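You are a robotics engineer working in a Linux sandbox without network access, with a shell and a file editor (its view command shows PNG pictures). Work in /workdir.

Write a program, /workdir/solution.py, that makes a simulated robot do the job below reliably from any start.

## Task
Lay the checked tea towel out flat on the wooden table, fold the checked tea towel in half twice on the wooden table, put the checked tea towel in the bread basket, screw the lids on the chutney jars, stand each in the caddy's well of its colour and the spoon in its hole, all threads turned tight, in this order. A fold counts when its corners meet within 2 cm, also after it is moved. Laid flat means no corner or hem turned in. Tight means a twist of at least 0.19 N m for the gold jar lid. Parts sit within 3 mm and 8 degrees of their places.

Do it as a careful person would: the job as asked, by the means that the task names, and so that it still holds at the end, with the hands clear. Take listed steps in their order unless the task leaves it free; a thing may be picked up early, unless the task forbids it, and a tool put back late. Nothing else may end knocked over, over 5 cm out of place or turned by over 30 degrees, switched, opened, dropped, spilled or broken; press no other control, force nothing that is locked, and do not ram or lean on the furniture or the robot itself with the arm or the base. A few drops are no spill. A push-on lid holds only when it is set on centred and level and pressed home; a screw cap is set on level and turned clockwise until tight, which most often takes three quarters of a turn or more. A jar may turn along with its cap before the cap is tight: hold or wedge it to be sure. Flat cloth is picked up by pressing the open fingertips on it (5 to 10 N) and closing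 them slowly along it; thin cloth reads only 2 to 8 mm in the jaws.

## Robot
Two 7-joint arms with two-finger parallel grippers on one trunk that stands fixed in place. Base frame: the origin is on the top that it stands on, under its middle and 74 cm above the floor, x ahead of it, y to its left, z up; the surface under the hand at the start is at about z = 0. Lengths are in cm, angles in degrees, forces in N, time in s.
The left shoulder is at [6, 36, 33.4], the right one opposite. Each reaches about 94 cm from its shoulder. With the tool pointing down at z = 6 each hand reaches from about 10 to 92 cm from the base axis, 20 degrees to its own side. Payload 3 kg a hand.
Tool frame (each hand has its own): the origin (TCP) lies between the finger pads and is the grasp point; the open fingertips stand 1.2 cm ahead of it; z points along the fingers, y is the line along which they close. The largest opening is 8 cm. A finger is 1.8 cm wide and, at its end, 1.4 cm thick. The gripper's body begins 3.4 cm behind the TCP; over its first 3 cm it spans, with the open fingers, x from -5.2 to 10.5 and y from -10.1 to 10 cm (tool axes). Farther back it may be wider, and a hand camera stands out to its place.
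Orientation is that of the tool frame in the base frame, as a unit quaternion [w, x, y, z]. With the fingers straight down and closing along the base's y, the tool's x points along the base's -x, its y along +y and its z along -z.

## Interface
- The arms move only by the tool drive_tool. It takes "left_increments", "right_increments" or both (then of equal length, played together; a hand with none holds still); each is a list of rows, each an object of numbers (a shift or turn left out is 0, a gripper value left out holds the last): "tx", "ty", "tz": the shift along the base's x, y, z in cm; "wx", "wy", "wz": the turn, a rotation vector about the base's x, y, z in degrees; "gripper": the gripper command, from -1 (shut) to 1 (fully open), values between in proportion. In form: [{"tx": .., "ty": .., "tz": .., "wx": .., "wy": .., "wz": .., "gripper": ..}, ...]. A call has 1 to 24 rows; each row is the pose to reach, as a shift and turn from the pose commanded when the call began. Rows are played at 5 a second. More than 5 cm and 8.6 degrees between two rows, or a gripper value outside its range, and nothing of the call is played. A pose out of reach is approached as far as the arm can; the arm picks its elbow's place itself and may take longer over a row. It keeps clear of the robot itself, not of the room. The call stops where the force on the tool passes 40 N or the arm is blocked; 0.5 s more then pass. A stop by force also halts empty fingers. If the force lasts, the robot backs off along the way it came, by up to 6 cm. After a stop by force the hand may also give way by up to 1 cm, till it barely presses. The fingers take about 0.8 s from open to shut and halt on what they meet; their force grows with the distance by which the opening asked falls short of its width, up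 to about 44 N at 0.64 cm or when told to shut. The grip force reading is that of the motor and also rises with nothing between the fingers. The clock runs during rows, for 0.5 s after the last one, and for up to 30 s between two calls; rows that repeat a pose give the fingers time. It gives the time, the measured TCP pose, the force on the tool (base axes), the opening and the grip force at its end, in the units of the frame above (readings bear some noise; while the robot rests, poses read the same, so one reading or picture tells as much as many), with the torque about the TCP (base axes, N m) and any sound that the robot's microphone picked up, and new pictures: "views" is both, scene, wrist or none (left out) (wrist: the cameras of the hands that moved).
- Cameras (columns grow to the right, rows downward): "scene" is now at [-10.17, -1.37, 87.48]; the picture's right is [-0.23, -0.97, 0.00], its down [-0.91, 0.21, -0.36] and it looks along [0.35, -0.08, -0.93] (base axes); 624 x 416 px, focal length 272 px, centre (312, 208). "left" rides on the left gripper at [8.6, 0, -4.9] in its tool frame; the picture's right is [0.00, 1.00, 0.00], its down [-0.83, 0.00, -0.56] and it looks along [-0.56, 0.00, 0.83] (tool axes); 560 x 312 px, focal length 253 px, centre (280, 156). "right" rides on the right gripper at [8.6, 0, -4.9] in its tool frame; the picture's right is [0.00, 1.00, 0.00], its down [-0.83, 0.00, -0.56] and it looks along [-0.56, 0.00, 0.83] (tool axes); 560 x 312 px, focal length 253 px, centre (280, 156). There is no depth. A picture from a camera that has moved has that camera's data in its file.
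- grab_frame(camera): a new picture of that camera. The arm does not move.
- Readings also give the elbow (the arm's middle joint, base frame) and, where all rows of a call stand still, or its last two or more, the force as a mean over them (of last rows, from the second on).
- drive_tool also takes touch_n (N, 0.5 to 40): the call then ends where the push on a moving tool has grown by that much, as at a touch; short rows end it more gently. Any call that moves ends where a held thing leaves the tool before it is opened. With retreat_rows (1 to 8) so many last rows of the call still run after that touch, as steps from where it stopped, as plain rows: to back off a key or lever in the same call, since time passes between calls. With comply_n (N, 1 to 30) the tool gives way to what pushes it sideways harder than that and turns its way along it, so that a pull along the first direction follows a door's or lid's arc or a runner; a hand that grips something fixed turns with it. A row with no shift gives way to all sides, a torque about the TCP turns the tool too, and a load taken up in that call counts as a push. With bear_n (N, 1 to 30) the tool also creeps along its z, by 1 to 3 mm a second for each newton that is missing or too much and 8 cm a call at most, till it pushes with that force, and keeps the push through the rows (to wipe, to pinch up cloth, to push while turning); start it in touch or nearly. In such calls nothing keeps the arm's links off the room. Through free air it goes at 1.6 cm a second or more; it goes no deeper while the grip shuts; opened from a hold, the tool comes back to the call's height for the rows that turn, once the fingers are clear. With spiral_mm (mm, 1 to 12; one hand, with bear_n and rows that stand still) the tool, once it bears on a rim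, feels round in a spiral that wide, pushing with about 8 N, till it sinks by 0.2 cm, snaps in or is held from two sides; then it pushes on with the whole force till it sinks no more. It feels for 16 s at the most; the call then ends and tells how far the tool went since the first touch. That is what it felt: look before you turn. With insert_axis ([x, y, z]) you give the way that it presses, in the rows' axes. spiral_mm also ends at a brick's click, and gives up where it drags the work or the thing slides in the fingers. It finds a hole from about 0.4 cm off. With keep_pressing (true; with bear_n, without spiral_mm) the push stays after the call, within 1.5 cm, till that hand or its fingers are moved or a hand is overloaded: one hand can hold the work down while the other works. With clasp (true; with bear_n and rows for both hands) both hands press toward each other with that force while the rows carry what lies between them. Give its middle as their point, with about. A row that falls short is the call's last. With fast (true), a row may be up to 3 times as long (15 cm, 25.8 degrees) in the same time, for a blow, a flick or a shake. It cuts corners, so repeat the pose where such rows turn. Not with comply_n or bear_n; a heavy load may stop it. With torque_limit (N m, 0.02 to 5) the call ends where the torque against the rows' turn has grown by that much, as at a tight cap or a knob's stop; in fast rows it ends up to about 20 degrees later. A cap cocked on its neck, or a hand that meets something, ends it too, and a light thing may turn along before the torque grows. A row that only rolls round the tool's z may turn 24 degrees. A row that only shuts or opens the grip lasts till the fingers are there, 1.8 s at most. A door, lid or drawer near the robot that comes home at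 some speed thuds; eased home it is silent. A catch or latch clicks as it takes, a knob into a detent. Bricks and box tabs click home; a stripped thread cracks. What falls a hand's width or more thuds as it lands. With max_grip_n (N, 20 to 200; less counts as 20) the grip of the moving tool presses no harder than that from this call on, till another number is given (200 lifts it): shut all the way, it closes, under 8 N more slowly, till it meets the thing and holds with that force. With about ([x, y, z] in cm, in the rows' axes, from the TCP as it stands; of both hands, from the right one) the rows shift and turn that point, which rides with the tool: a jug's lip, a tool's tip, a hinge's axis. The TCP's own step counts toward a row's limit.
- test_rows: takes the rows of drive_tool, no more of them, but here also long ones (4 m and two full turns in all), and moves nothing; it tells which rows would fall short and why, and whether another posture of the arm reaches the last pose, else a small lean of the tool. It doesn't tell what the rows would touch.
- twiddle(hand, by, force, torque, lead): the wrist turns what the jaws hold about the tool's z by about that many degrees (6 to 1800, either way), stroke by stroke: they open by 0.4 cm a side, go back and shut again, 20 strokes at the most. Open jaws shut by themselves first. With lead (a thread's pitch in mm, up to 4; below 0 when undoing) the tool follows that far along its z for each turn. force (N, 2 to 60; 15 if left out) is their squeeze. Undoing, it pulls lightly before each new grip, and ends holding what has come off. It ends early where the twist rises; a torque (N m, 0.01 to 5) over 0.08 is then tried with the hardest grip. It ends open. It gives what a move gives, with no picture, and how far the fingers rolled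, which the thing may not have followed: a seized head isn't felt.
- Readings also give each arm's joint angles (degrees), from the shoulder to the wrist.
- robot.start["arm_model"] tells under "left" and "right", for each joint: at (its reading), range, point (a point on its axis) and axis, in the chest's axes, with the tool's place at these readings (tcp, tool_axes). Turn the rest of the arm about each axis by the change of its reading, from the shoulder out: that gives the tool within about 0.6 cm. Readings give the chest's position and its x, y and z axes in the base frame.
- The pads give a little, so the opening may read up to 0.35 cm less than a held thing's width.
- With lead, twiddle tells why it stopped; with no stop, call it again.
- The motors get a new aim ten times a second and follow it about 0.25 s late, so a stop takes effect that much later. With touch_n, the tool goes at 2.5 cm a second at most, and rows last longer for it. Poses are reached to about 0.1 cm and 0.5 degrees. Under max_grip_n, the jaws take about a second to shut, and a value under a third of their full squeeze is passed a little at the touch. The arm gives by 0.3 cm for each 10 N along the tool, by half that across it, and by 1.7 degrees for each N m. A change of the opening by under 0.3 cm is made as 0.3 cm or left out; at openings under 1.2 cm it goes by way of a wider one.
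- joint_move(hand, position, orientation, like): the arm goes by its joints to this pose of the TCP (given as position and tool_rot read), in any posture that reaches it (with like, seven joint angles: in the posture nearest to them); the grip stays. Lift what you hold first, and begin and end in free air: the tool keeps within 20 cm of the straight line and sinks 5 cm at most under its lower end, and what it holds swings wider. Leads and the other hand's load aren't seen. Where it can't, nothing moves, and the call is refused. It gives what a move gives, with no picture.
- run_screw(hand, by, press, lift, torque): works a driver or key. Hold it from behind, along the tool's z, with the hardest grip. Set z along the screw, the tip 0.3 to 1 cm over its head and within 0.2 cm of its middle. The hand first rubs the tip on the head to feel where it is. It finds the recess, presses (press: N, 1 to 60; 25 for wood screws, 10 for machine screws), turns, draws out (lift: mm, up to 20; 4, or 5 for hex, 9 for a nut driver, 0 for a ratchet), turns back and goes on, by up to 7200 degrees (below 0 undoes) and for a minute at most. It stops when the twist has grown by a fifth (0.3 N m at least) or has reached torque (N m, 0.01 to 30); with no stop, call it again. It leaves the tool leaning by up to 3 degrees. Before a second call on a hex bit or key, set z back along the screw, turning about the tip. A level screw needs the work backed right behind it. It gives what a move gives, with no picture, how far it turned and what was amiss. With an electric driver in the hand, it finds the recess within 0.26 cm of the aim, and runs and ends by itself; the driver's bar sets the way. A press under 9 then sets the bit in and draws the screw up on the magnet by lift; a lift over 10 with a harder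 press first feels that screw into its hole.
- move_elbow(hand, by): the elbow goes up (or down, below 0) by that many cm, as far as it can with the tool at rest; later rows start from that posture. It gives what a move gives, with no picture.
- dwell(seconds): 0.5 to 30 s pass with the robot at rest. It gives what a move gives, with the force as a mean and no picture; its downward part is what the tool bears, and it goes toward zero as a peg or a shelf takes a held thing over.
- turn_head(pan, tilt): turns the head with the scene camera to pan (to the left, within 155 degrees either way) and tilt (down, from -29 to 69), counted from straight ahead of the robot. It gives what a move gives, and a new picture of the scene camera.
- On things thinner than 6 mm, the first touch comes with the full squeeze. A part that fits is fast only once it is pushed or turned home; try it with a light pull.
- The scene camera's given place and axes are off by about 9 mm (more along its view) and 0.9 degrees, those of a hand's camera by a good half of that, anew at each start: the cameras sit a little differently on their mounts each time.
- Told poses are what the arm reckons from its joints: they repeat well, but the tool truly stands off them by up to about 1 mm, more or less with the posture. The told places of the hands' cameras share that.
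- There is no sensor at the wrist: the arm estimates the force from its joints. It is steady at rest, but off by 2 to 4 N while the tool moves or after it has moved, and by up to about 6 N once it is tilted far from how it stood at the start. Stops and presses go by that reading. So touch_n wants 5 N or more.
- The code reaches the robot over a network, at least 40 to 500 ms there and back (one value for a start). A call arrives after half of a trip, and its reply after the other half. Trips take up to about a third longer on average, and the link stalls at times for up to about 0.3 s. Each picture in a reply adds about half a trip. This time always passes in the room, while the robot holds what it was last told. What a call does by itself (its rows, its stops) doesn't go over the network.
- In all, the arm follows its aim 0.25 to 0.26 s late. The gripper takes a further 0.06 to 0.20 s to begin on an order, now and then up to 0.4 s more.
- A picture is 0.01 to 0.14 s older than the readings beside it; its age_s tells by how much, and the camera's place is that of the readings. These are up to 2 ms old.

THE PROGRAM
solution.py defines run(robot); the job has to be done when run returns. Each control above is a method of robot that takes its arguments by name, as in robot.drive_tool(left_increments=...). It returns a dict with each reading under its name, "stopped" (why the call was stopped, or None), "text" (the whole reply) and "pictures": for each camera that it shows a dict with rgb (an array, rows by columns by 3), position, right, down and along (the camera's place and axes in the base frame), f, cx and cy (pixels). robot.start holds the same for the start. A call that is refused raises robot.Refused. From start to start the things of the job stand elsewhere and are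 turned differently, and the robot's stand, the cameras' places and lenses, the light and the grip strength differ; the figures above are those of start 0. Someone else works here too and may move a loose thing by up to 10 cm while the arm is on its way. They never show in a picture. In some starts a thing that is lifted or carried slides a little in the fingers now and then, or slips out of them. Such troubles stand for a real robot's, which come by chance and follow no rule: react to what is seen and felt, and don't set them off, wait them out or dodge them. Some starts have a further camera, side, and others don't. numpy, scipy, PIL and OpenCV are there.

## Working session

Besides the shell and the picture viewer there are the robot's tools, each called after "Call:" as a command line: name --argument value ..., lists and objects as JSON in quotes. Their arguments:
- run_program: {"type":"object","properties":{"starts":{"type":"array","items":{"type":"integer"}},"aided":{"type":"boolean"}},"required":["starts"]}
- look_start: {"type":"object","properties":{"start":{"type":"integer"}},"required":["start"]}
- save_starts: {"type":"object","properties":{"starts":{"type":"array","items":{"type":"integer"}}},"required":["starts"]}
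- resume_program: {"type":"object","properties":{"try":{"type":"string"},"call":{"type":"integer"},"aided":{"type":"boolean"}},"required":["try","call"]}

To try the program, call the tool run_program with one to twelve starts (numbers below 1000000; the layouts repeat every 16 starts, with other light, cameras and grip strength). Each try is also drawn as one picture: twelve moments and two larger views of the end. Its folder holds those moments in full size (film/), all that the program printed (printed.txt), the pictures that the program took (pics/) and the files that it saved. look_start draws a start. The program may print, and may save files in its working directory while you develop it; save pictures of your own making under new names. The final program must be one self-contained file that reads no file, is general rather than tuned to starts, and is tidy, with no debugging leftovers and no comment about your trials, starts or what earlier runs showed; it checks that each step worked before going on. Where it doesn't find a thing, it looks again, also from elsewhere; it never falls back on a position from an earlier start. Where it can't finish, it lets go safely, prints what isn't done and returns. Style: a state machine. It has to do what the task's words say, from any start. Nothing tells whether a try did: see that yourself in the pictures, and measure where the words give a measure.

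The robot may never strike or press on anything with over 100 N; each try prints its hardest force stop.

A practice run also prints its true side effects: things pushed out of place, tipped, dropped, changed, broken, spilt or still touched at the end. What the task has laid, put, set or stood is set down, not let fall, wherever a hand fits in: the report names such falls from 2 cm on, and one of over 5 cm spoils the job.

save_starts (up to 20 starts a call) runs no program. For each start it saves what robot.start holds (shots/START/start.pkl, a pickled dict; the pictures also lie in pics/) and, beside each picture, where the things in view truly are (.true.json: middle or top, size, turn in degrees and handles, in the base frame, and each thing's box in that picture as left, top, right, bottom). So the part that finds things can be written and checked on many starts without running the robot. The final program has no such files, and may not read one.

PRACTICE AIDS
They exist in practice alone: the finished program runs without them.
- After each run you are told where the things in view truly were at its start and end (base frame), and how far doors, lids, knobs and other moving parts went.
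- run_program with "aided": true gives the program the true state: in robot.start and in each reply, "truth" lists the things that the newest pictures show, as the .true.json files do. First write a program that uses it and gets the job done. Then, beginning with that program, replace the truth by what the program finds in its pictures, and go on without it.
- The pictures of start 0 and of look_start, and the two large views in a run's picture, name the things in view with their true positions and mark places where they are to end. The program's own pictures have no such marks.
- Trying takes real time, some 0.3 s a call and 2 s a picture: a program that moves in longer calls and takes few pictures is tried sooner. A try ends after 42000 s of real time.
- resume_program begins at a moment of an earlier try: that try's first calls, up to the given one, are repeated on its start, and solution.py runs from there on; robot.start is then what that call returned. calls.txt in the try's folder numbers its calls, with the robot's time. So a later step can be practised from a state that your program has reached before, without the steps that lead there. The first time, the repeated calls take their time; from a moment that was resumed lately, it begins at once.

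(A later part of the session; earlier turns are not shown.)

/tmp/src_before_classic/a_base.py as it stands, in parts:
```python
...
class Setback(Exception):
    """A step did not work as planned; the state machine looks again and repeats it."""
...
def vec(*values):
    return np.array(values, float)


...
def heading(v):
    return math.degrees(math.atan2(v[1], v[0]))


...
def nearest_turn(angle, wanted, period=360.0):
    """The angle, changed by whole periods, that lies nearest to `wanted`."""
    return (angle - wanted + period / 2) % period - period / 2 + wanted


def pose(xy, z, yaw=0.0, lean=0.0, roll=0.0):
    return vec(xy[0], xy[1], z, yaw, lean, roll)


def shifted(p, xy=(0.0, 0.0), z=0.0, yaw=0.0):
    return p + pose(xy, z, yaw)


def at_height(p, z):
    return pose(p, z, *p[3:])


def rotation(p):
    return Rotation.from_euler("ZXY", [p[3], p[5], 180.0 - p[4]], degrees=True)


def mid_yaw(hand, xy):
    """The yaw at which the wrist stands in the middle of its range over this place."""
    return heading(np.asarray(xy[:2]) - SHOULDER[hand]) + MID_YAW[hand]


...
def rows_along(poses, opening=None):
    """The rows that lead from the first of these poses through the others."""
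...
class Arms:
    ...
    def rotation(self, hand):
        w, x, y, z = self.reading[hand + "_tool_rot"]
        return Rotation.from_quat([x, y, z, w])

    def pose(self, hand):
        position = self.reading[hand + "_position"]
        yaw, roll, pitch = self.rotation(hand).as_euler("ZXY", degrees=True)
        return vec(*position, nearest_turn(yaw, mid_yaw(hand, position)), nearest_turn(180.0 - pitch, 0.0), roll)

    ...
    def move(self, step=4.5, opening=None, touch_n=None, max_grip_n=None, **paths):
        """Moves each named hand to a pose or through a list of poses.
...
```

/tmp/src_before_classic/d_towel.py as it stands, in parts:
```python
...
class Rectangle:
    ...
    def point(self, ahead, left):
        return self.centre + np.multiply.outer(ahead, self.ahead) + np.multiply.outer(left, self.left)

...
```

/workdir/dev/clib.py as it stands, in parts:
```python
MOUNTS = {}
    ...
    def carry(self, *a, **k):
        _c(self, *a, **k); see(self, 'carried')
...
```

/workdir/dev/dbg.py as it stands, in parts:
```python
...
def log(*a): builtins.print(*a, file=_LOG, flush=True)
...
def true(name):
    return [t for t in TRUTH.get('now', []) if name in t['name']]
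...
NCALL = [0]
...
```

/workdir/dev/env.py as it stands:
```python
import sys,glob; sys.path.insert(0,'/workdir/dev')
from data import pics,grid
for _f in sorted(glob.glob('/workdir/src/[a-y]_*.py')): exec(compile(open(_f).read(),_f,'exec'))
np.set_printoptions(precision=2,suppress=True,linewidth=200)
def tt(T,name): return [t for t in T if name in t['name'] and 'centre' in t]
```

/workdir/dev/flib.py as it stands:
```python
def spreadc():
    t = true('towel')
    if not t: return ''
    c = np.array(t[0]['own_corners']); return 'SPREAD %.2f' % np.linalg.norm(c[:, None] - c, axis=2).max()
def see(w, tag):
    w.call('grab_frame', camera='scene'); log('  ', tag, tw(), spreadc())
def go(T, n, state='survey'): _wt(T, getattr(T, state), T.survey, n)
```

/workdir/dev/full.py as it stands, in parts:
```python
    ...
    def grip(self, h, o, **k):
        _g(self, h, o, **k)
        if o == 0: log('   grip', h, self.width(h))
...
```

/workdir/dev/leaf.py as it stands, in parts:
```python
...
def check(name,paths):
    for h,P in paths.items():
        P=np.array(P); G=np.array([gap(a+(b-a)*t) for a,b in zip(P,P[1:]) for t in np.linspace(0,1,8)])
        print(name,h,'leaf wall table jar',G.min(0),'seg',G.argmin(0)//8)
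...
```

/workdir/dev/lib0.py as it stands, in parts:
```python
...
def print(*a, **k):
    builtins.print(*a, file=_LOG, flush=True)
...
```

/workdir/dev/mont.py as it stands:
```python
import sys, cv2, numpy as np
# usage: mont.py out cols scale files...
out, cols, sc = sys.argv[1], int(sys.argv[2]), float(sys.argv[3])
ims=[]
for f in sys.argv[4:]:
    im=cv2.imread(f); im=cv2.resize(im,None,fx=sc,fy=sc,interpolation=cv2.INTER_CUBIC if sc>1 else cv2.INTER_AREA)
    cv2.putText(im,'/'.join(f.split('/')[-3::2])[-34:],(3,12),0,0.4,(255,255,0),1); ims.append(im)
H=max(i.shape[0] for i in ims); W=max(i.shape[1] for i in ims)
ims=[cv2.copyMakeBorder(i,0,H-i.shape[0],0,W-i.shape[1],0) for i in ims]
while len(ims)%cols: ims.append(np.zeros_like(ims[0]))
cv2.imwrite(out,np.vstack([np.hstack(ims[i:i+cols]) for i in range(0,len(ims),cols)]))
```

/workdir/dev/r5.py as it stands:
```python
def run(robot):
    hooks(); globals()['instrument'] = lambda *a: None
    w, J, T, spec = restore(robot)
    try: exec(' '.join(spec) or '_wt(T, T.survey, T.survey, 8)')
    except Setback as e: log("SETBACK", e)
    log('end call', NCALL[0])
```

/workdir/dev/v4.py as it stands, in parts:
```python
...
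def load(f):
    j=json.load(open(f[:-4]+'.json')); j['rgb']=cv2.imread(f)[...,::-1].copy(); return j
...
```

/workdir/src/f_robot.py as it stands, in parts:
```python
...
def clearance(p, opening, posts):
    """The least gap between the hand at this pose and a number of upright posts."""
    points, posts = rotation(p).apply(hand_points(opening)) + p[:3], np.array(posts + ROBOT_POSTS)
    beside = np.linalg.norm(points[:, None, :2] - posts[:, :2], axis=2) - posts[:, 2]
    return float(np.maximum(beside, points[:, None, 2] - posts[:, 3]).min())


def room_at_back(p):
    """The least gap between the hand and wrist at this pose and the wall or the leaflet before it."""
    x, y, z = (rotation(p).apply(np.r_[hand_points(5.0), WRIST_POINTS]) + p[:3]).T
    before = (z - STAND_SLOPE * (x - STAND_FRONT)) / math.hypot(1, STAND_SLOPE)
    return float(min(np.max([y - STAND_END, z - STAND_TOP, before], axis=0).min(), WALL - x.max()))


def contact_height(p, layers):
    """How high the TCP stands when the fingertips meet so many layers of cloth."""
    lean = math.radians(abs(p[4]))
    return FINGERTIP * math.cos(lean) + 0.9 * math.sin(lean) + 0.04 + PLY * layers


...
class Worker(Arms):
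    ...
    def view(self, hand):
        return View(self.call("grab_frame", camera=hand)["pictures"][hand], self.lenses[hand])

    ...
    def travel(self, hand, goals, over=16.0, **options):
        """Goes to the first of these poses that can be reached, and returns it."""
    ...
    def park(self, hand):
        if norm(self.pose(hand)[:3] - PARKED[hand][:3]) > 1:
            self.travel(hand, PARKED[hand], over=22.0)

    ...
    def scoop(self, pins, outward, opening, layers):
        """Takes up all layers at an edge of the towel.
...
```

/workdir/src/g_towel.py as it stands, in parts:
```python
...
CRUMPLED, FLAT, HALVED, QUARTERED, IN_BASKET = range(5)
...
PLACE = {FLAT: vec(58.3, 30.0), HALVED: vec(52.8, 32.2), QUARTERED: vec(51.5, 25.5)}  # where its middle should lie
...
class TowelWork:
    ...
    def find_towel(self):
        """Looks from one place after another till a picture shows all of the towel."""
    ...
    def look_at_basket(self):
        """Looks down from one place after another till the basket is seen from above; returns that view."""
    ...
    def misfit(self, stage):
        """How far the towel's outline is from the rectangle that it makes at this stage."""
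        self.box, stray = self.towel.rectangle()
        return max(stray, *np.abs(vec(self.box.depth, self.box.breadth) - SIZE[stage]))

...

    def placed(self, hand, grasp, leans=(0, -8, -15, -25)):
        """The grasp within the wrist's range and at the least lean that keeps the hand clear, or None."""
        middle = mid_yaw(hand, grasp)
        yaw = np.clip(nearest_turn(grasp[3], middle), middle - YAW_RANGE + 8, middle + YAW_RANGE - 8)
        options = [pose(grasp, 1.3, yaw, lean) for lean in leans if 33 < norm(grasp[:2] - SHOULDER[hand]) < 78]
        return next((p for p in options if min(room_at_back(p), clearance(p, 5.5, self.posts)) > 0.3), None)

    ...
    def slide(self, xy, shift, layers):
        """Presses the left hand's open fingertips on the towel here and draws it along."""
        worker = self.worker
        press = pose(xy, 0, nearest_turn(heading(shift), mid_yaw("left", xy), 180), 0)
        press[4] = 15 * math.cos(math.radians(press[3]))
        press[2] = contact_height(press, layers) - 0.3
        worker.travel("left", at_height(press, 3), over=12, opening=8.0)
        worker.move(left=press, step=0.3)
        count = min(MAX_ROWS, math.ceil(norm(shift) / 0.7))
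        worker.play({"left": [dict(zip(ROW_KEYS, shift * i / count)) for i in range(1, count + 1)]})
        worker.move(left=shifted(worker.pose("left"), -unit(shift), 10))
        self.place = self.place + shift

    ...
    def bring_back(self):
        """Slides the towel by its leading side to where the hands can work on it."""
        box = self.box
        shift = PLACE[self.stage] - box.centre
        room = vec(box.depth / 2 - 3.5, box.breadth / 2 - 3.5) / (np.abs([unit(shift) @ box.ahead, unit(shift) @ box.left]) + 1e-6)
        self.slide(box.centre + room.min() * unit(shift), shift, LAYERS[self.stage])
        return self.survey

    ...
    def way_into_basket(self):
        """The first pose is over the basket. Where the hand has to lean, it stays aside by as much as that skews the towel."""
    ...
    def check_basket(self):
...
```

```bash
cd /workdir && cat dev/montr.py; cd runs/101_start3; ls . film; python3 ../../dev/montr.py /tmp/m.png 3 1.0 pics/183_left.png pics/184_right.png pics/202_left.png pics/219_left.png pics/224_left.png pics/225_right.png pics/241_left.png pics/250_right.png pics/256_right.png pics/261_right.png
```

```text
import sys,cv2,subprocess
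fs=[]
for i,f in enumerate(sys.argv[4:]):
    im=cv2.imread(f)
    if 'scene' not in f: im=im[::-1,::-1]
    import os; d='/tmp/r/'+f.split('/')[-3]+'/pics'; os.makedirs(d,exist_ok=True); g=d+'/'+f.split('/')[-1]; cv2.imwrite(g,im); fs.append(g)
subprocess.run(['python3','/workdir/dev/mont.py']+sys.argv[1:4]+fs)
.:
calls.txt
film
film.png
log.txt
pics
printed.txt
solution.py

film:
00_223s.png
01_235s.png
02_248s.png
03_262s.png
04_279s.png
05_295s.png
06_331s.png
07_353s.png
08_372s.png
09_392s.png
10_414s.png
11_425s.pngTraceback (most recent call last):
  File "/workdir/runs/101_start3/../../dev/montr.py", line 6, in <module>
    import os; d='/tmp/r/'+f.split('/')[-3]+'/pics'; os.makedirs(d,exist_ok=True); g=d+'/'+f.split('/')[-1]; cv2.imwrite(g,im); fs.append(g)
                           ~~~~~~~~~~~~^^^^
IndexError: list index out of range
```

View /tmp/m.png

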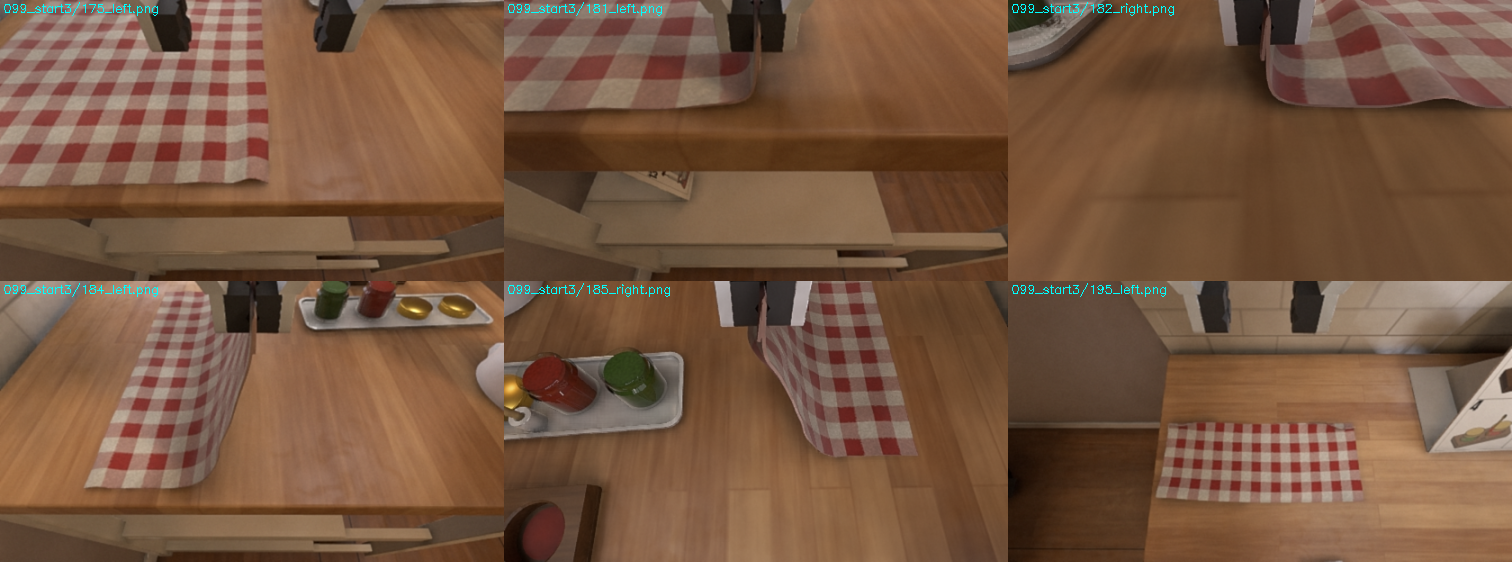

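```bash
cd /workdir; R=runs/101_start3/pics; python3 dev/montr.py /tmp/m.png 3 1.0 $R/183_left.png $R/202_left.png $R/219_left.png $R/224_left.png $R/225_right.png $R/241_left.png $R/250_right.png $R/256_right.png $R/261_right.png; sed -n '190,240p' runs/101_start3/calls.txt | cut -c1-150 | tail -32
```

```text
194 358.3 s drive_tool
195 358.4 s test_rows
196 358.6 s test_rows
197 358.8 s test_rows
198 364.3 s drive_tool
199 364.5 s test_rows
200 369.9 s drive_tool
201 371.8 s drive_tool
202 372.0 s grab_frame
203 372.4 s test_rows
204 374.8 s drive_tool
205 374.9 s test_rows
206 377.0 s drive_tool
207 377.2 s grab_frame
208 377.7 s test_rows
209 383.4 s drive_tool
210 387.4 s drive_tool
211 387.6 s grab_frame
212 389.0 s drive_tool
213 391.9 s drive_tool
214 399.8 s drive_tool
215 401.4 s drive_tool
216 401.6 s grab_frame
217 404.4 s drive_tool
218 409.9 s drive_tool
219 413.8 s drive_tool
220 413.9 s grab_frame
221 414.5 s test_rows
222 417.8 s drive_tool
223 422.2 s drive_tool
224 423.7 s drive_tool
225 425.2 s drive_tool
```

View /tmp/m.png

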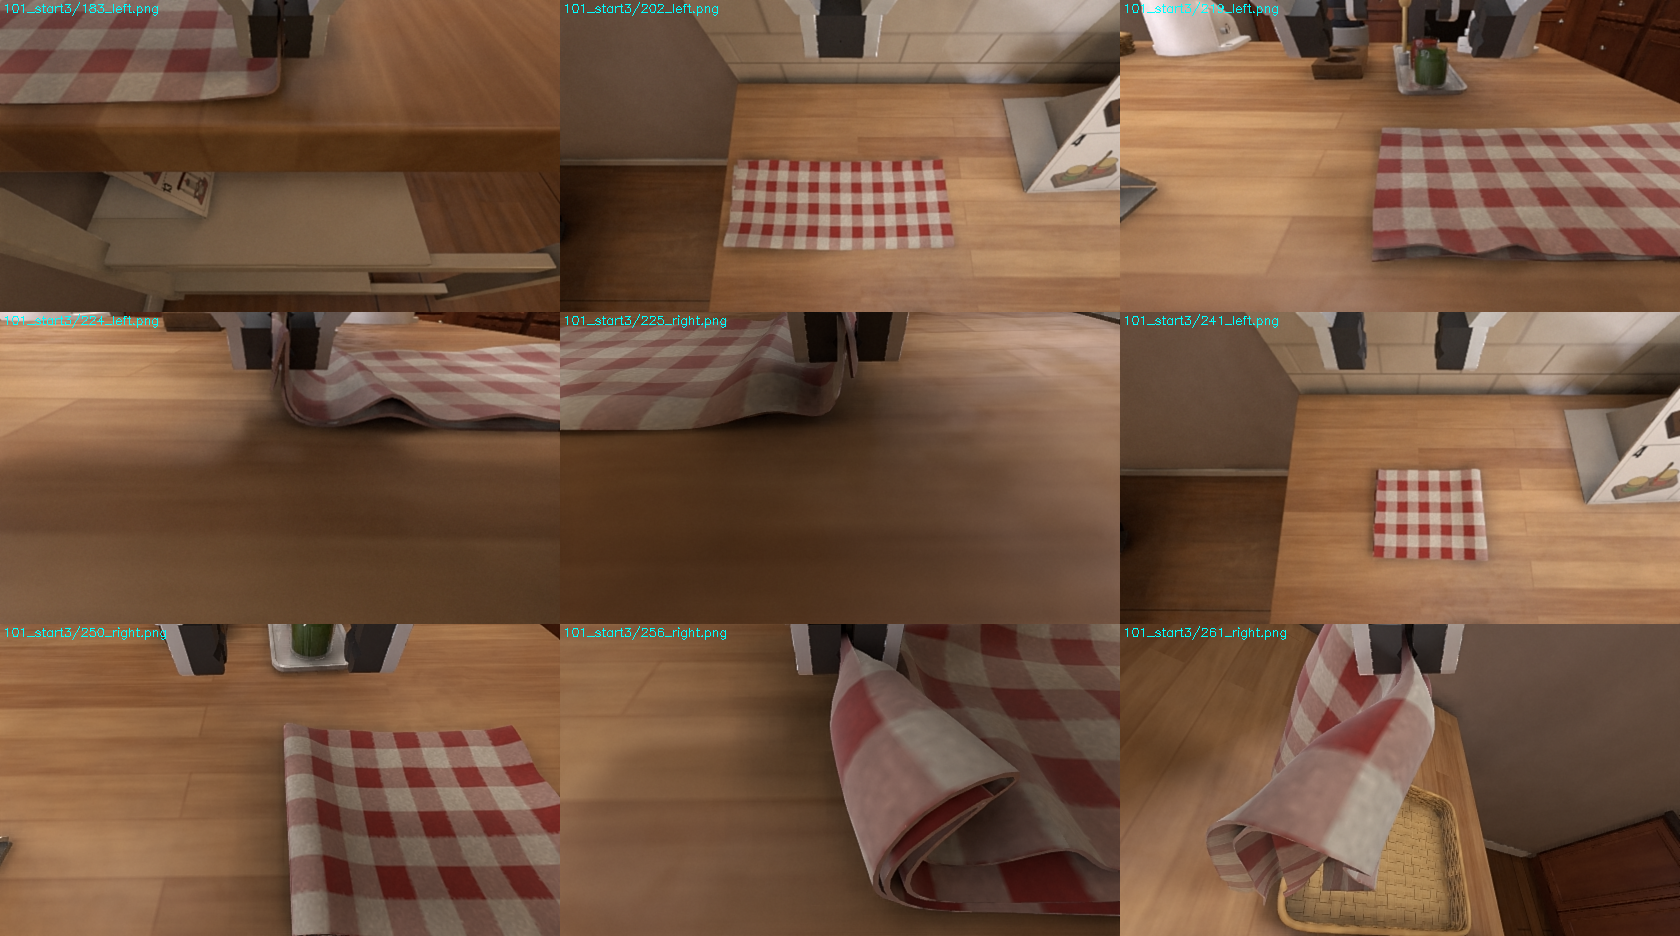

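```bash
cd /workdir; ls runs | tr '\n' ' ' | tail -c 700; echo; for r in 087_start4 088_start4; do ls runs/$r/pics | grep png | tr '\n' ' '; echo; grep -v MOUNTS runs/$r/log.txt | cut -c1-200 | tail -12; done; grep -n "def pinch_stack" -A22 old/f_robot_tent.py; grep -n "def put_in_basket" -A26 old/g_towel_tent.py
```

```text
1 053_start12 053_start13 053_start4 053_start5 053_start9 054_start12 055_start12 056_start1 056_start13 056_start4 056_start5 057_start1 057_start4 058_start4 059_start1 060_start4 061_start4 062_start4 063_start4 064_start4 065_start4 066_start4 067_start4 068_start4 069_start4 070_start4 071_start4 072_start4 073_start4 074_start4 075_start4 076_start4 077_start4 078_start4 079_start4 080_start4 081_start4 082_start4 083_start4 084_start4 085_start4 086_start4 087_start4 088_start4 089_start2 089_start3 089_start6 089_start8 090_start2 090_start3 090_start6 090_start8 091_start3 092_start3 093_start3 094_start3 095_start2 096_start3 097_start2 098_start8 099_start3 100_start3 101_start3 
235_left.png 238_left.png 243_right.png 246_right.png 253_scene.png 256_right.png 261_scene.png 268_right.png 
   look l True [54.85 24.96] 20.2x16.1 y4.5 s0.44 e0.70 (44.0,32.4|0.89) (45.7,16.0|0.87) (64.2,33.8|0.80) 
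         open 0.26 top 2.9 [[64.4,33.0,0.7],[64.1,33.4,0.9],[63.3,33.8,0.3],[64.5,33.3,0.1]] SPREAD 1.42
put_in_basket  404.2 call 196
   basket (array([ 20.25, -56.5 ]), 7) ([20.5, -56.4], 6.0)
   stack w 0.35
   hang open 0.08 top 25.3 [[52.6,30.2,5.1],[53.8,30.6,5.0],[50.2,32.2,5.9],[50.9,31.0,5.0]] SPREAD 4.04
   basket (array([ 20.  , -56.25]), 7) ([20.5, -56.4], 6.0)
   hang open 0.08 top 27.7 [[6.1,-66.4,6.8],[5.7,-65.4,7.2],[8.6,-65.5,6.5],[7.8,-65.5,6.4]] SPREAD 2.98
check_basket  451.4 call 221
   basket (array([ 20.25, -56.5 ]), 6) ([20.5, -56.4], 6.0)
   BASKET [ 20.25 -56.5 ] 6 open 0.24 top 3.6 [[13.7,-65.4,1.1],[12.8,-64.1,1.1],[14.0,-65.4,0.7],[13.1,-64.5,0.6]] SPREAD 1.81
end call 225
228_left.png 231_left.png 236_right.png 239_right.png 246_scene.png 249_right.png 254_scene.png 261_right.png 
   look l True [55.99 24.78] 20.2x16.1 y2.4 s0.83 e0.74 (45.4,32.5|0.90) (46.5,16.1|0.88) (65.8,33.3|0.77) 
         open 0.25 top 2.8 [[66.0,32.3,0.5],[65.4,33.1,0.9],[64.1,33.2,0.3],[65.4,32.8,0.1]] SPREAD 2.11
put_in_basket  389.6 call 189
   basket (array([ 20.5, -56.5]), 7) ([20.5, -56.4], 6.0)
   stack w 0.41
   hang open 0.07 top 25.2 [[52.9,31.2,5.3],[55.8,31.6,5.2],[51.4,32.6,6.3],[51.4,32.0,5.6]] SPREAD 4.64
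   basket (array([ 19.75, -56.25]), 6) ([20.5, -56.4], 6.0)
   hang open 0.08 top 27.5 [[6.5,-66.2,6.9],[6.0,-65.5,7.3],[8.2,-65.8,6.7],[8.0,-65.6,6.4]] SPREAD 2.30
check_basket  437.2 call 214
   basket (array([ 20.25, -56.5 ]), 7) ([20.5, -56.4], 6.0)
   BASKET [ 20.25 -56.5 ] 7 open 0.26 top 4.2 [[13.7,-66.1,1.1],[13.0,-65.0,1.1],[14.0,-65.3,0.6],[13.5,-65.8,0.7]] SPREAD 1.30
end call 218
118:    def pinch_stack(self, hand, pin, yaw, opening):
119-        """Turns the folded edge of a stack up into the jaws.
120-
121-        One finger pins the stack at `pin`; the other, to the left of `yaw`, scrapes along the table toward it.
122-        """
123-        def at(width):
124-            roll = math.atan2(STACK, max(width, 1.5) + 1.4)
125-            return pose(pin + max(width, 0.8) / 2 * toward(yaw + 90),
126-                        FINGERTIP + STACK + 0.05 - width / 2 * math.sin(roll), yaw, 0, -math.degrees(roll))
127-
128-        self.press_down({hand: at(opening)}, opening)
129-        widths = np.r_[np.linspace(opening, 0, 9)[1:], 0, 0]
130-        rows = rows_along([at_height(at(opening), self.pose(hand)[2])] + [shifted(at(w), z=-0.27) for w in widths])
131-        self.play({hand: [dict(row, gripper=gripper_value(w), tx=row["tx"] + 0.001 * i)
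132-                          for i, (row, w) in enumerate(zip(rows, widths))]})
133-        self.move(**{hand: pose(self.pose(hand), 3.5, yaw)}, opening=0, step=1.5)
134-
135-    def has_cloth(self, hand):
136-        return self.holds(hand, 0.1, 2.5)
137-
138-    def check_cloth(self, *hands):
139-        for hand in hands:
140-            if not self.has_cloth(hand):
384:    def put_in_basket(self):
385-        """Takes the towel by its last crease, hangs it beside the basket and trails it in over the rim."""
386-        worker, box, opening = self.worker, self.box, 4.4
387-        worker.park("left")
388-        self.look_at_basket()
389-        pin = box.point(2.55 - box.depth / 2, 0)
390-        yaw = self.hover({"right": pose(pin - opening / 2 * box.ahead, 0, box.yaw + 90)}, opening)["right"][3]
391-        self.look_close("right")
392-        worker.pinch_stack("right", pin, yaw, opening); log('   stack w', worker.width('right'))
393-        if not worker.holds("right", 0.27, 1.5):
394-            raise Setback("the pinch did not take all layers")
395-        worker.carry(right=[pose(pin + 2 * box.ahead, 12, yaw), pose(pin + 7 * box.ahead, 25, 90)], step=2.5); see(worker, 'hang')
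396-        outlook = pose(self.basket.point(17, 5), 30, self.basket.yaw - 90, 0, -35)
397-        worker.carry(right=[pose((42, 8), 27, 85), pose((37, -10), 27, 50, 0, -20), pose((36, -42), 27, -20, 0, -35), outlook])
398-        self.basket = find_basket(worker.view("right"), self.basket.centre, 13) or self.basket
399-        path = self.way_into_basket()
400-        worker.carry(right=path[:2]); see(worker, 'hang')
401-        worker.carry(right=path[2:], step=2.0)
402-        worker.grip("right", 2.5)
403-        away = shifted(path[-1], 1.5 * self.basket.ahead, 2.5)
404-        worker.move(right=[away, at_height(away, 20)])
405-        return self.check_basket
406-
407-    def way_into_basket(self):
408-        """The first pose is over the basket. Where the hand has to lean, it stays aside by as much as that skews the towel."""
409-        stations = [(0, 27, 45, 1), (-14, 27, 45, 1), (-14, 20.5, 45, 1), (-9, 19.5, 45, 1), (-3, 15, 45, 0.5),
410-                    (4.5, 8.5, 42, 0), (9.6, 6.0, 40, 0)]
```

View /workdir/runs/101_start3/film.png

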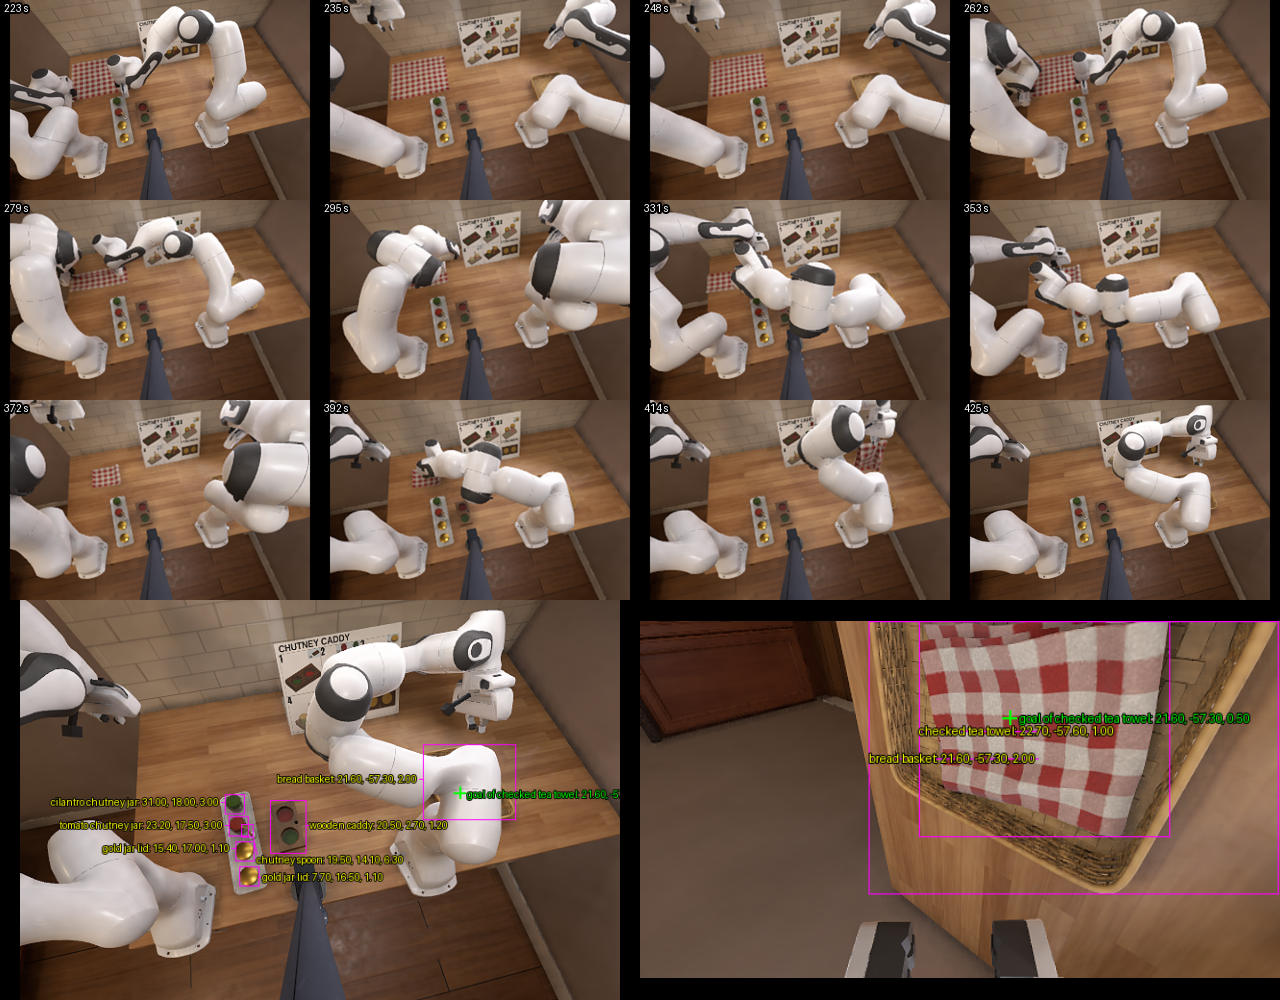

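```bash
cd /workdir
python3 - <<'E'
import json,glob,numpy as np
for s in range(16):
    T={}
    for f in glob.glob(f'shots/{s}/**/*.true.json',recursive=True):
        d=json.load(open(f)); 
        for t in (d if isinstance(d,list) else d.get('things',d)): T[t['name']]=t
    if s==0:
        for k,t in T.items(): print(k,{a:b for a,b in t.items() if a not in('name','box')})
    print(s,*[(k.split()[0][:5],T[k]['centre'][:2],T[k].get('yaw')) for k in T if any(w in k for w in('basket','caddy','cilantro','tray','leaf'))])
E
cat dev/leaf.py | head -30; grep -v MOUNTS runs/096_start3/log.txt | cut -c1-170 | tail -8; tail -3 runs/096_start3/calls.txt
```

```text
checked tea towel {'centre': [22.6, -24.2, 1.8], 'corners': [[16.7, -30.6, 1.6], [27.2, -39.4, 1.0], [36.9, -20.6, 0.1], [18.7, -11.8, 0.1]], 'top_z': 6.3, 'own_corners': [[19.6, -16.6, 0.1], [14.1, -22.2, 2.0], [29.0, -35.4, 0.3], [36.9, -20.6, 0.1]], 'lies_open': 0.31}
wooden table {'top': [36.9, -26.2, 0.0], 'size': [153.4, 82.0], 'yaw': -90.0}
wooden caddy {'centre': [22.1, 2.3, 1.2], 'size': [8.0, 15.6, 2.4], 'yaw': -101.0, 'tilt': 0, 'foot_top_z': [0.0, 2.4]}
cilantro chutney jar {'centre': [30.8, 18.6, 3.0], 'size': [5.2, 5.2, 5.2], 'yaw': -85.0, 'tilt': 0, 'foot_top_z': [0.4, 5.6]}
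tomato chutney jar {'centre': [23.0, 18.0, 3.0], 'size': [5.2, 5.2, 5.2], 'yaw': -85.0, 'tilt': 0, 'foot_top_z': [0.4, 5.6]}
chutney spoon {'centre': [19.4, 14.4, 6.3], 'size': [2.1, 0.8, 11.9], 'yaw': -85.0, 'tilt': 0, 'foot_top_z': [0.4, 12.3]}
gold jar lid {'centre': [7.4, 16.6, 1.1], 'size': [5.4, 5.4, 1.4], 'yaw': -85.0, 'tilt': 0, 'foot_top_z': [0.4, 1.8]}
bread basket {'centre': [20.7, -56.4, 2.0], 'size': [23.0, 28.0, 4.0], 'yaw': -77.0, 'tilt': 0, 'foot_top_z': [0.0, 4.0]}
leaflet {'centre': [64.6, -24.0, 13.3], 'size': [42.0, 19.3, 26.5], 'yaw': -90.0, 'tilt': 0, 'foot_top_z': [0.0, 26.5]}
0 ('woode', [22.1, 2.3], -101.0) ('cilan', [30.8, 18.6], -85.0) ('bread', [20.7, -56.4], -77.0) ('leafl', [64.6, -24.0], -90.0)
1 ('woode', [23.9, 1.7], -74.0) ('cilan', [30.9, 18.0], -93.0) ('leafl', [63.5, -19.4], -84.0) ('bread', [16.4, -58.5], -92.0)
2 ('bread', [21.6, -57.0], -86.0) ('woode', [20.5, 4.9], -80.0) ('cilan', [31.1, 20.7], -82.0) ('leafl', [62.4, -21.5], -91.0)
3 ('woode', [20.5, 2.7], -87.0) ('cilan', [31.0, 18.0], -86.0) ('leafl', [65.6, -25.3], -88.0) ('bread', [21.6, -57.3], -91.0)
4 ('bread', [20.5, -56.4], -84.0) ('woode', [23.6, 2.9], -89.0) ('cilan', [30.8, 17.1], -97.0) ('leafl', [64.7, -18.5], -90.0)
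5 ('woode', [19.7, 2.0], -118.0) ('cilan', [31.1, 17.5], -90.0) ('leafl', [63.0, -19.5], -85.0) ('bread', [17.9, -57.8], -83.0)
6 ('bread', [22.2, -57.5], -87.0) ('woode', [20.6, 4.2], -80.0) ('cilan', [31.3, 18.7], -92.0) ('leafl', [63.0, -21.8], -87.0)
7 ('bread', [18.5, -58.3], -86.0) ('woode', [18.1, 4.0], -104.0) ('cilan', [30.9, 20.2], -84.0) ('leafl', [64.2, -19.4], -94.0)
8 ('bread', [20.0, -59.3], -90.0) ('woode', [23.3, 1.8], -78.0) ('cilan', [31.3, 21.7], -84.0) ('leafl', [65.6, -23.4], -94.0)
9 ('woode', [20.8, 2.0], -101.0) ('cilan', [31.1, 17.5], -90.0) ('leafl', [63.1, -25.7], -81.0) ('bread', [21.0, -57.7], -86.0)
10 ('woode', [24.1, 3.7], -100.0) ('cilan', [31.3, 16.7], -95.0) ('leafl', [66.2, -22.7], -88.0) ('bread', [21.6, -58.2], -94.0)
11 ('woode', [23.4, 5.2], -102.0) ('cilan', [31.3, 18.0], -89.0) ('leafl', [65.8, -23.5], -91.0) ('bread', [20.9, -57.5], -90.0)
12 ('woode', [22.7, 3.1], -76.0) ('cilan', [31.1, 17.5], -90.0) ('leafl', [65.8, -21.2], -92.0) ('bread', [22.8, -56.3], -83.0)
13 ('bread', [20.9, -58.8], -92.0) ('woode', [21.2, 2.3], -99.0) ('cilan', [30.9, 23.8], -78.0) ('leafl', [62.4, -24.8], -96.0)
14 ('woode', [21.1, 2.8], -120.0) ('cilan', [31.3, 21.0], -84.0) ('leafl', [65.0, -21.6], -87.0) ('bread', [19.6, -56.9], -84.0)
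15 ('woode', [20.0, 4.3], -101.0) ('cilan', [31.1, 17.5], -90.0) ('leafl', [63.1, -20.4], -88.0) ('bread', [20.7, -57.3], -81.0)
exec(open('/workdir/dev/env.py').read())
WR=np.array([(r*np.cos(a),r*np.sin(a),z) for a in np.arange(0,6.3,.5) for r,z in((4.5,-11),(5,-16),(6,-21),(6,-27))])
def gap(p,w=1):
    P=rotation(p).apply(np.r_[hand_points(w),WR])+p[:3]
    leaf=np.max([P[:,1]-2.6,P[:,2]-26.6,(P[:,2]-2.1*(P[:,0]-50.3))/2.33],axis=0).min()
    jar=np.max([P[:,0]-34,P[:,2]-5.7,14-P[:,1],P[:,1]-27],axis=0).min()
    return np.array([leaf,78.3-P[:,0].max(),P[24:,2].min(),jar])
def check(name,paths):
    for h,P in paths.items():
        P=np.array(P); G=np.array([gap(a+(b-a)*t) for a,b in zip(P,P[1:]) for t in np.linspace(0,1,8)])
        print(name,h,'leaf wall table jar',G.min(0),'seg',G.argmin(0)//8)
if __name__=='__main__':
    span=43;y=7.5+span/2
    check('diag',abreast(span,[(47,y,31,0,0),(56, y, 31, 25, 15), (71, y, 31, 55, 15),(71, y, 25, 55, 20), (65, y, 21, 40, 20), (55, y, 12, 15, 15),(46, y - 1, 4.5, 0, 5), (40.5, y - 3, 3, 0, 0)]))
    p=abreast(35, [(40, 27.5, 35, 0, 0), (40, 27.5, 29, 0, 0), (60, 27.5, 22, 30, 15)]);p["left"] += [pose((68, 44), z, -30, 15) for z in (13, 3.5)];p["right"] += [pose((66, 17), z, 50, 20) for z in (13, 3.5)]
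    check('rough',p); y=28.3
    check('final',abreast(35.4,[(47, y, 18, 0, 0), (52, y, 33, 15, 15),(72, y, 33, 55, 15),(72, y, 29, 55, 15), (67, y, 26, 45, 15), (57, y, 16.5, 20, 10),(46, y, 5, 0, 0), (42.5, y, 1.75, 0, 0),(37.3, y, 1.75, 0, 0)]))
   wiped open 0.26 top 2.4 [[56.3,32.1,0.5],[56.4,32.4,0.3],[56.9,31.5,0.1],[56.2,31.7,0.1]] SPREAD 1.05
   pressed open 0.26 top 2.4 [[56.3,32.1,0.3],[56.5,32.4,0.2],[57.0,31.5,0.1],[56.2,31.7,0.0]] SPREAD 1.03
[-2.3 -2.   4.9] [1.9 0.5 0.9] 1.95 1.78
   lifted open 0.26 top 2.4 [[56.4,31.7,1.1],[56.5,32.3,0.9],[56.9,31.5,0.1],[56.2,31.7,0.1]] SPREAD 1.20
   look l True [47.64 22.84] 16.4x20.5 y-5.7 s0.41 e0.91 (40.3,33.5|0.88) (38.4,13.5|0.87) 
         open 0.26 top 2.4 [[56.4,31.7,1.1],[56.5,32.3,0.9],[56.9,31.5,0.1],[56.2,31.7,0.1]] SPREAD 1.20
call 230
end call 230
228 389.3 s drive_tool
229 391.0 s drive_tool
230 391.2 s grab_frame
```

```bash
cd /workdir; cat > dev/f5.py <<'E'
def locate(T, place=None):
    T.stage = QUARTERED; T.find_towel(); T.misfit(QUARTERED)
    if place is not None:
        PLACE[QUARTERED] = vec(*place); T.bring_back(); T.find_towel(); T.misfit(QUARTERED)
    T.worker.park('left'); T.look_at_basket(); log('ready', NCALL[0]); return T.box
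def transferC(T, d=4.5, inset=4.3, op=5.5, place=(46, 15), tilt=25, skew=0):
    w = T.worker; box = locate(T, place)
    pin = pose(box.point(box.depth / 2 - d, box.breadth / 2 - inset), 0, box.yaw + 180)
    w.travel("right", shifted(pin, op / 2 * box.left, 13), over=14, opening=op); w.view('right')
    w.scoop({"right": pin}, box.left, op, 4); see(w, 'pinched')
    w.carry(right=[shifted(pin, -1.5 * box.left, 12), pose(pin[:2] + (-6, -6), 25, 150)], step=2.5); see(w, 'hang'); w.view('right')
    outlook = pose(T.basket.point(17, 5), 30, T.basket.yaw - 90, 0, -35)
    w.carry(right=[pose((42, 8), 27, 110), pose((37, -10), 27, 50, 0, -20), pose((36, -42), 27, -20, 0, -35), outlook]); w.view('right')
    path = T.way_into_basket(); side = (8.2 - d) * T.basket.left
    path = [shifted(p, side * k) for p, k in zip(path, (0, 0, 0, 0.3, 0.6, 1, 1))]
    path[-1] = pose(T.basket.point(7.5, 8.2 - d), 4.2, T.basket.yaw - 90, 0, -tilt)
    w.carry(right=path[:2]); see(w, 'hang'); w.carry(right=path[2:], step=2.0); w.view('right'); see(w, 'laid'); log('call', NCALL[0])
    w.grip('right', 4.0); w.view('right'); see(w, 'opened')
    w.move(right=at_height(path[-1], 20)); T.check_basket()
def transferF(T, z=5.0, place=(45.5, 22), lean=-15):
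    w = T.worker; box = locate(T, place); B = T.basket
    pin = pose(box.point(0, 2.7 - box.breadth / 2), 0, box.yaw)
    w.travel("right", shifted(pin, -2.2 * box.left, 13), over=14, opening=4.4)
    w.scoop({"right": pin}, -box.left, 4.4, 4); see(w, 'pinched')
    w.carry(right=[pose((42, 9), z, -10, 0, 20), pose((40, 0), z, -5, 0, 25), pose((39, -20), z, 0, 0, 25)], step=2.5); see(w, 'gap'); w.view('right')
    w.carry(right=[pose((40, -40), z, 5, 0, 25), pose((45, -49), z, 20, 0, 25), pose((48, -55), z, 0, 0, 25), pose(B.point(24, -3), z + 2, B.yaw - 50, 0, 20)], step=2.5); see(w, 'turn')
    path = [pose(B.point(17, -2), 8, B.yaw - 85, 0, 15), pose(B.point(8, 0), 7.5, B.yaw - 90, lean / 2, 10), pose(B.point(0, 0), 6, B.yaw - 90, lean, 0), pose(B.point(-7.5, 0), 3.5, B.yaw - 90, lean, 0)]
    log(w.robot.test_rows(right_increments=rows_along([w.pose('right')] + path)))
    w.carry(right=path[:2], step=2.0); see(w, 'rim'); w.view('right'); w.carry(right=path[2:], step=2.0); see(w, 'laid'); w.view('right'); log('call', NCALL[0])
    w.grip('right', 4.0); w.move(right=at_height(path[-1], 20)); T.check_basket()
E
dev/build.sh dev/clib.py dev/flib.py dev/f5.py src/z_main.py dev/full.py dev/r5.py
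cat > dev/resume.txt <<'E'
090_start3 3 1 230 transferC(T)
090_start3 3 1 230 transferF(T)
E
echo 0 > dev/variant.txt; python3 - <<'E'
exec(open('/workdir/dev/env.py').read())
print(rotation(pose((0,0),0,0,0,25)).apply([0,0,1]), rotation(pose((0,0),0,-90,0,-35)).apply([0,0,1]), rotation(pose((0,0),0,-90,-15,0)).apply([0,0,1]))
E
```

```text
[ 0.    0.42 -0.91] [-0.57 -0.   -0.82] [-0.    0.26 -0.97]
```

Call:
resume_program --try "096_start3" --call 230 --aided true

```text
start 3: the program ran to its end; ended at 465 s after 46 calls; force stops 0; side effects: none; picture: runs/102_start3/film.png
truly, at the start (base frame, cm): checked tea towel middle [22.6, -24.2, 1.8], its own corners [[19.6, -16.6, 0.1], [14.1, -22.2, 2.0], [29.0, -35.4, 0.3], [36.9, -20.6, 0.1]], 31% lying open; wooden table top [36.9, -26.2, 0.0], turned -90.0 degrees; wooden caddy middle [20.5, 2.7, 1.2], turned -87.0 degrees; cilantro chutney jar middle [31.0, 18.0, 3.0], turned -86.0 degrees; tomato chutney jar middle [23.2, 17.5, 3.0], turned -86.0 degrees; chutney spoon middle [19.5, 14.1, 6.3], turned -86.0 degrees; gold jar lid middle [15.4, 17.0, 1.1], turned -86.0 degrees; gold jar lid middle [7.7, 16.5, 1.1], turned -86.0 degrees; leaflet middle [65.6, -25.3, 13.3], turned -88.0 degrees; bread basket middle [21.6, -57.3, 2.0], turned -91.0 degrees
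truly, at the end (base frame, cm): checked tea towel middle [21.8, -56.3, 1.1], its own corners [[33.9, -50.6, 0.6], [32.0, -50.1, 0.8], [30.9, -49.5, 1.5], [30.7, -49.8, 1.6]], 26% lying open; wooden table top [36.9, -26.2, 0.0], turned -90.0 degrees; bread basket top [21.6, -57.3, 0.5], turned -91.0 degrees; wooden caddy middle [20.5, 2.7, 1.2], turned -87.0 degrees; cilantro chutney jar middle [31.2, 19.2, 3.0], turned -92.0 degrees; tomato chutney jar middle [23.2, 17.5, 3.0], turned -86.0 degrees; chutney spoon middle [19.5, 14.1, 6.3], turned -86.0 degrees; gold jar lid middle [15.4, 17.0, 1.1], turned -86.0 degrees; gold jar lid middle [7.7, 16.5, 1.1], turned -86.0 degrees; bread basket middle [21.6, -57.3, 2.0], turned -91.0 degrees
```

Call:
resume_program --try "096_start3" --call 230 --aided true

```text
start 3: the program ran to its end; ended at 399 s after 6 calls; force stops 1, the hardest at 100 N; side effects: naan towel is still touched; picture: runs/103_start3/film.png
truly, at the start (base frame, cm): checked tea towel middle [22.6, -24.2, 1.8], its own corners [[19.6, -16.6, 0.1], [14.1, -22.2, 2.0], [29.0, -35.4, 0.3], [36.9, -20.6, 0.1]], 31% lying open; wooden table top [36.9, -26.2, 0.0], turned -90.0 degrees; wooden caddy middle [20.5, 2.7, 1.2], turned -87.0 degrees; cilantro chutney jar middle [31.0, 18.0, 3.0], turned -86.0 degrees; tomato chutney jar middle [23.2, 17.5, 3.0], turned -86.0 degrees; chutney spoon middle [19.5, 14.1, 6.3], turned -86.0 degrees; gold jar lid middle [15.4, 17.0, 1.1], turned -86.0 degrees; gold jar lid middle [7.7, 16.5, 1.1], turned -86.0 degrees; leaflet middle [65.6, -25.3, 13.3], turned -88.0 degrees; bread basket middle [21.6, -57.3, 2.0], turned -91.0 degrees
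truly, at the end (base frame, cm): checked tea towel middle [48.0, 23.3, 0.4], its own corners [[56.4, 31.6, 1.2], [56.5, 32.3, 0.9], [56.9, 31.5, 0.1], [56.2, 31.7, 0.1]], 27% lying open; wooden table top [36.9, -26.2, 0.0], turned -90.0 degrees; wooden caddy middle [20.5, 2.7, 1.2], turned -87.0 degrees; cilantro chutney jar middle [30.8, 19.8, 3.0], turned -101.0 degrees; tomato chutney jar middle [23.2, 17.5, 3.0], turned -86.0 degrees; chutney spoon middle [19.5, 14.1, 6.3], turned -86.0 degrees; gold jar lid middle [15.4, 17.0, 1.1], turned -86.0 degrees; gold jar lid middle [7.7, 16.5, 1.1], turned -86.0 degrees; narrow dish middle [19.3, 17.3, 1.3], turned -86.0 degrees; bread basket middle [21.6, -57.3, 2.0], turned -91.0 degrees; leaflet middle [65.6, -25.3, 13.3], turned -88.0 degrees
```

```bash
cd /workdir; for r in runs/102_* runs/103_*; do grep -v -E "^(MOUNTS|WOOD|POSTS)" $r/log.txt | cut -c1-250; ls $r/pics | grep png | tr '\n' ' '; echo; done
```

```text
variant 0
['090_start3', '3', '1', '230', 'transferC(T)']
   look l True [47.65 22.82] 16.5x20.4 y-5.7 s0.47 e0.91 (40.1,33.3|0.90) (38.3,13.7|0.87) 
         open 0.26 top 2.4 [[56.4,31.7,1.1],[56.5,32.3,0.9],[56.9,31.5,0.1],[56.2,31.7,0.1]] SPREAD 1.20
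bring_back  393.1 call 233
   look l True [46.11 15.32] 16.2x20.4 y-5.0 s0.44 e0.90 (38.6,25.9|0.88) (37.3,6.0|0.84) 
         open 0.26 top 2.1 [[54.7,24.0,1.1],[54.7,24.7,1.0],[55.1,24.0,0.1],[54.3,24.2,0.1]] SPREAD 1.21
   basket (array([ 21.75, -57.25]), -1) ([21.6, -57.3], -1.0)
ready 246
   scoop r [50.22 20.9 ] w0.39
   pinched open 0.24 top 5.0 [[53.8,21.0,5.0],[53.9,21.0,3.6],[54.8,21.2,2.3],[53.9,21.2,2.1]] SPREAD 2.91
   hang open 0.09 top 27.0 [[47.3,13.3,27.0],[47.4,13.3,25.5],[48.3,13.2,24.4],[47.5,13.5,24.2]] SPREAD 2.81
   hang open 0.08 top 28.8 [[9.2,-57.2,28.8],[7.0,-56.2,27.6],[6.1,-55.7,27.7],[6.0,-56.0,27.5]] SPREAD 3.66
   laid open 0.24 top 6.2 [[30.1,-50.7,6.2],[28.5,-50.1,4.3],[27.1,-50.0,4.1],[27.4,-50.4,4.5]] SPREAD 3.73
call 268
   opened open 0.25 top 4.4 [[32.1,-50.5,4.3],[31.1,-50.0,2.7],[30.2,-49.2,2.4],[30.3,-49.8,2.5]] SPREAD 2.98
check_basket  458.4 call 272
   basket (array([ 21.5 , -57.25]), -1) ([21.6, -57.3], -1.0)
   BASKET [ 21.5  -57.25] -1 open 0.26 top 3.0 [[33.9,-50.6,0.6],[32.0,-50.1,0.8],[30.9,-49.5,1.5],[30.7,-49.8,1.6]] SPREAD 3.45
end call 276
273_left.png 276_left.png 284_left.png 290_right.png 293_right.png 299_right.png 300_scene.png 302_scene.png 303_right.png 306_right.png 310_scene.png 312_right.png 313_scene.png 315_right.png 316_scene.png 321_right.png 
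variant 1
['090_start3', '3', '1', '230', 'transferF(T)']
   look l True [47.67 22.83] 16.4x20.4 y-5.5 s0.47 e0.91 (40.3,33.3|0.89) (38.4,13.7|0.86) 
         open 0.26 top 2.4 [[56.4,31.7,1.1],[56.5,32.3,0.9],[56.9,31.5,0.1],[56.2,31.7,0.1]] SPREAD 1.20
bring_back  393.1 call 233
  STOP 399.0 stopped in row 5 (left hand): the force on the tool passed its limit at 100 N (the readings are from after the stop); the commanded pose is 
SETBACK stopped in row 5 (left hand): the force on the tool passed its limit at 100 N (the readings are from after the stop)
SETBACK stopped in row 5 (left hand): the force on the tool passed its limit at 100 N (the readings are from after the stop)
end call 236
274_left.png 277_left.png 
```

```bash
cd /workdir
python3 - <<'E'
import re
p='/workdir/src/g_towel.py'; s=open(p).read()
old=s[s.index("        press = pose(xy, 0, nearest_turn(heading(shift), mid_yaw"):s.index("        worker.travel(\"left\", at_height(press, 3)")]
new='''        yaws = nearest_turn(heading(shift), mid_yaw("left", xy), 180) + vec(0, 30, -30, 60, -60, 90, -90)
        presses = [pose(xy, 0, yaw, 15 * math.cos(math.radians(yaw))) for yaw in yaws]
        presses = [at_height(p, contact_height(p, layers) - 0.3) for p in presses]
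        press = next((p for p in presses if self.is_free(p, 8.0) and self.is_free(shifted(p, shift), 8.0)), None)
        if press is None:
            raise Setback("there is no room for the hand at the towel")
'''
s=s.replace(old,new)
s=s.replace('''    def placed(self, hand,''','''    def is_free(self, p, opening=5.5):
        return min(room_at_back(p), clearance(p, opening, self.posts)) > 0.3

    def placed(self, hand,''')
s=s.replace("if min(room_at_back(p), clearance(p, 5.5, self.posts)) > 0.3), None)","if self.is_free(p)), None)")
open(p,'w').write(s)
E
dev/build.sh dev/clib.py dev/flib.py dev/f5.py src/z_main.py dev/full.py dev/r5.py
echo '090_start3 3 1 230 transferF(T,place=None)' > dev/resume.txt; echo 0 > dev/variant.txt
cat > dev/l.sh <<'E'
#!/bin/bash
cd /workdir; for n in "$@"; do for r in runs/${n}_*; do grep -v -E "^(MOUNTS|WOOD|POSTS|variant)" $r/log.txt | cut -c1-${W:-230}; ls $r/pics | grep png | sed 's/.png//' | tr '\n' ' '; echo; done; done
E
chmod +x dev/l.sh
```

```text
(no output)
```

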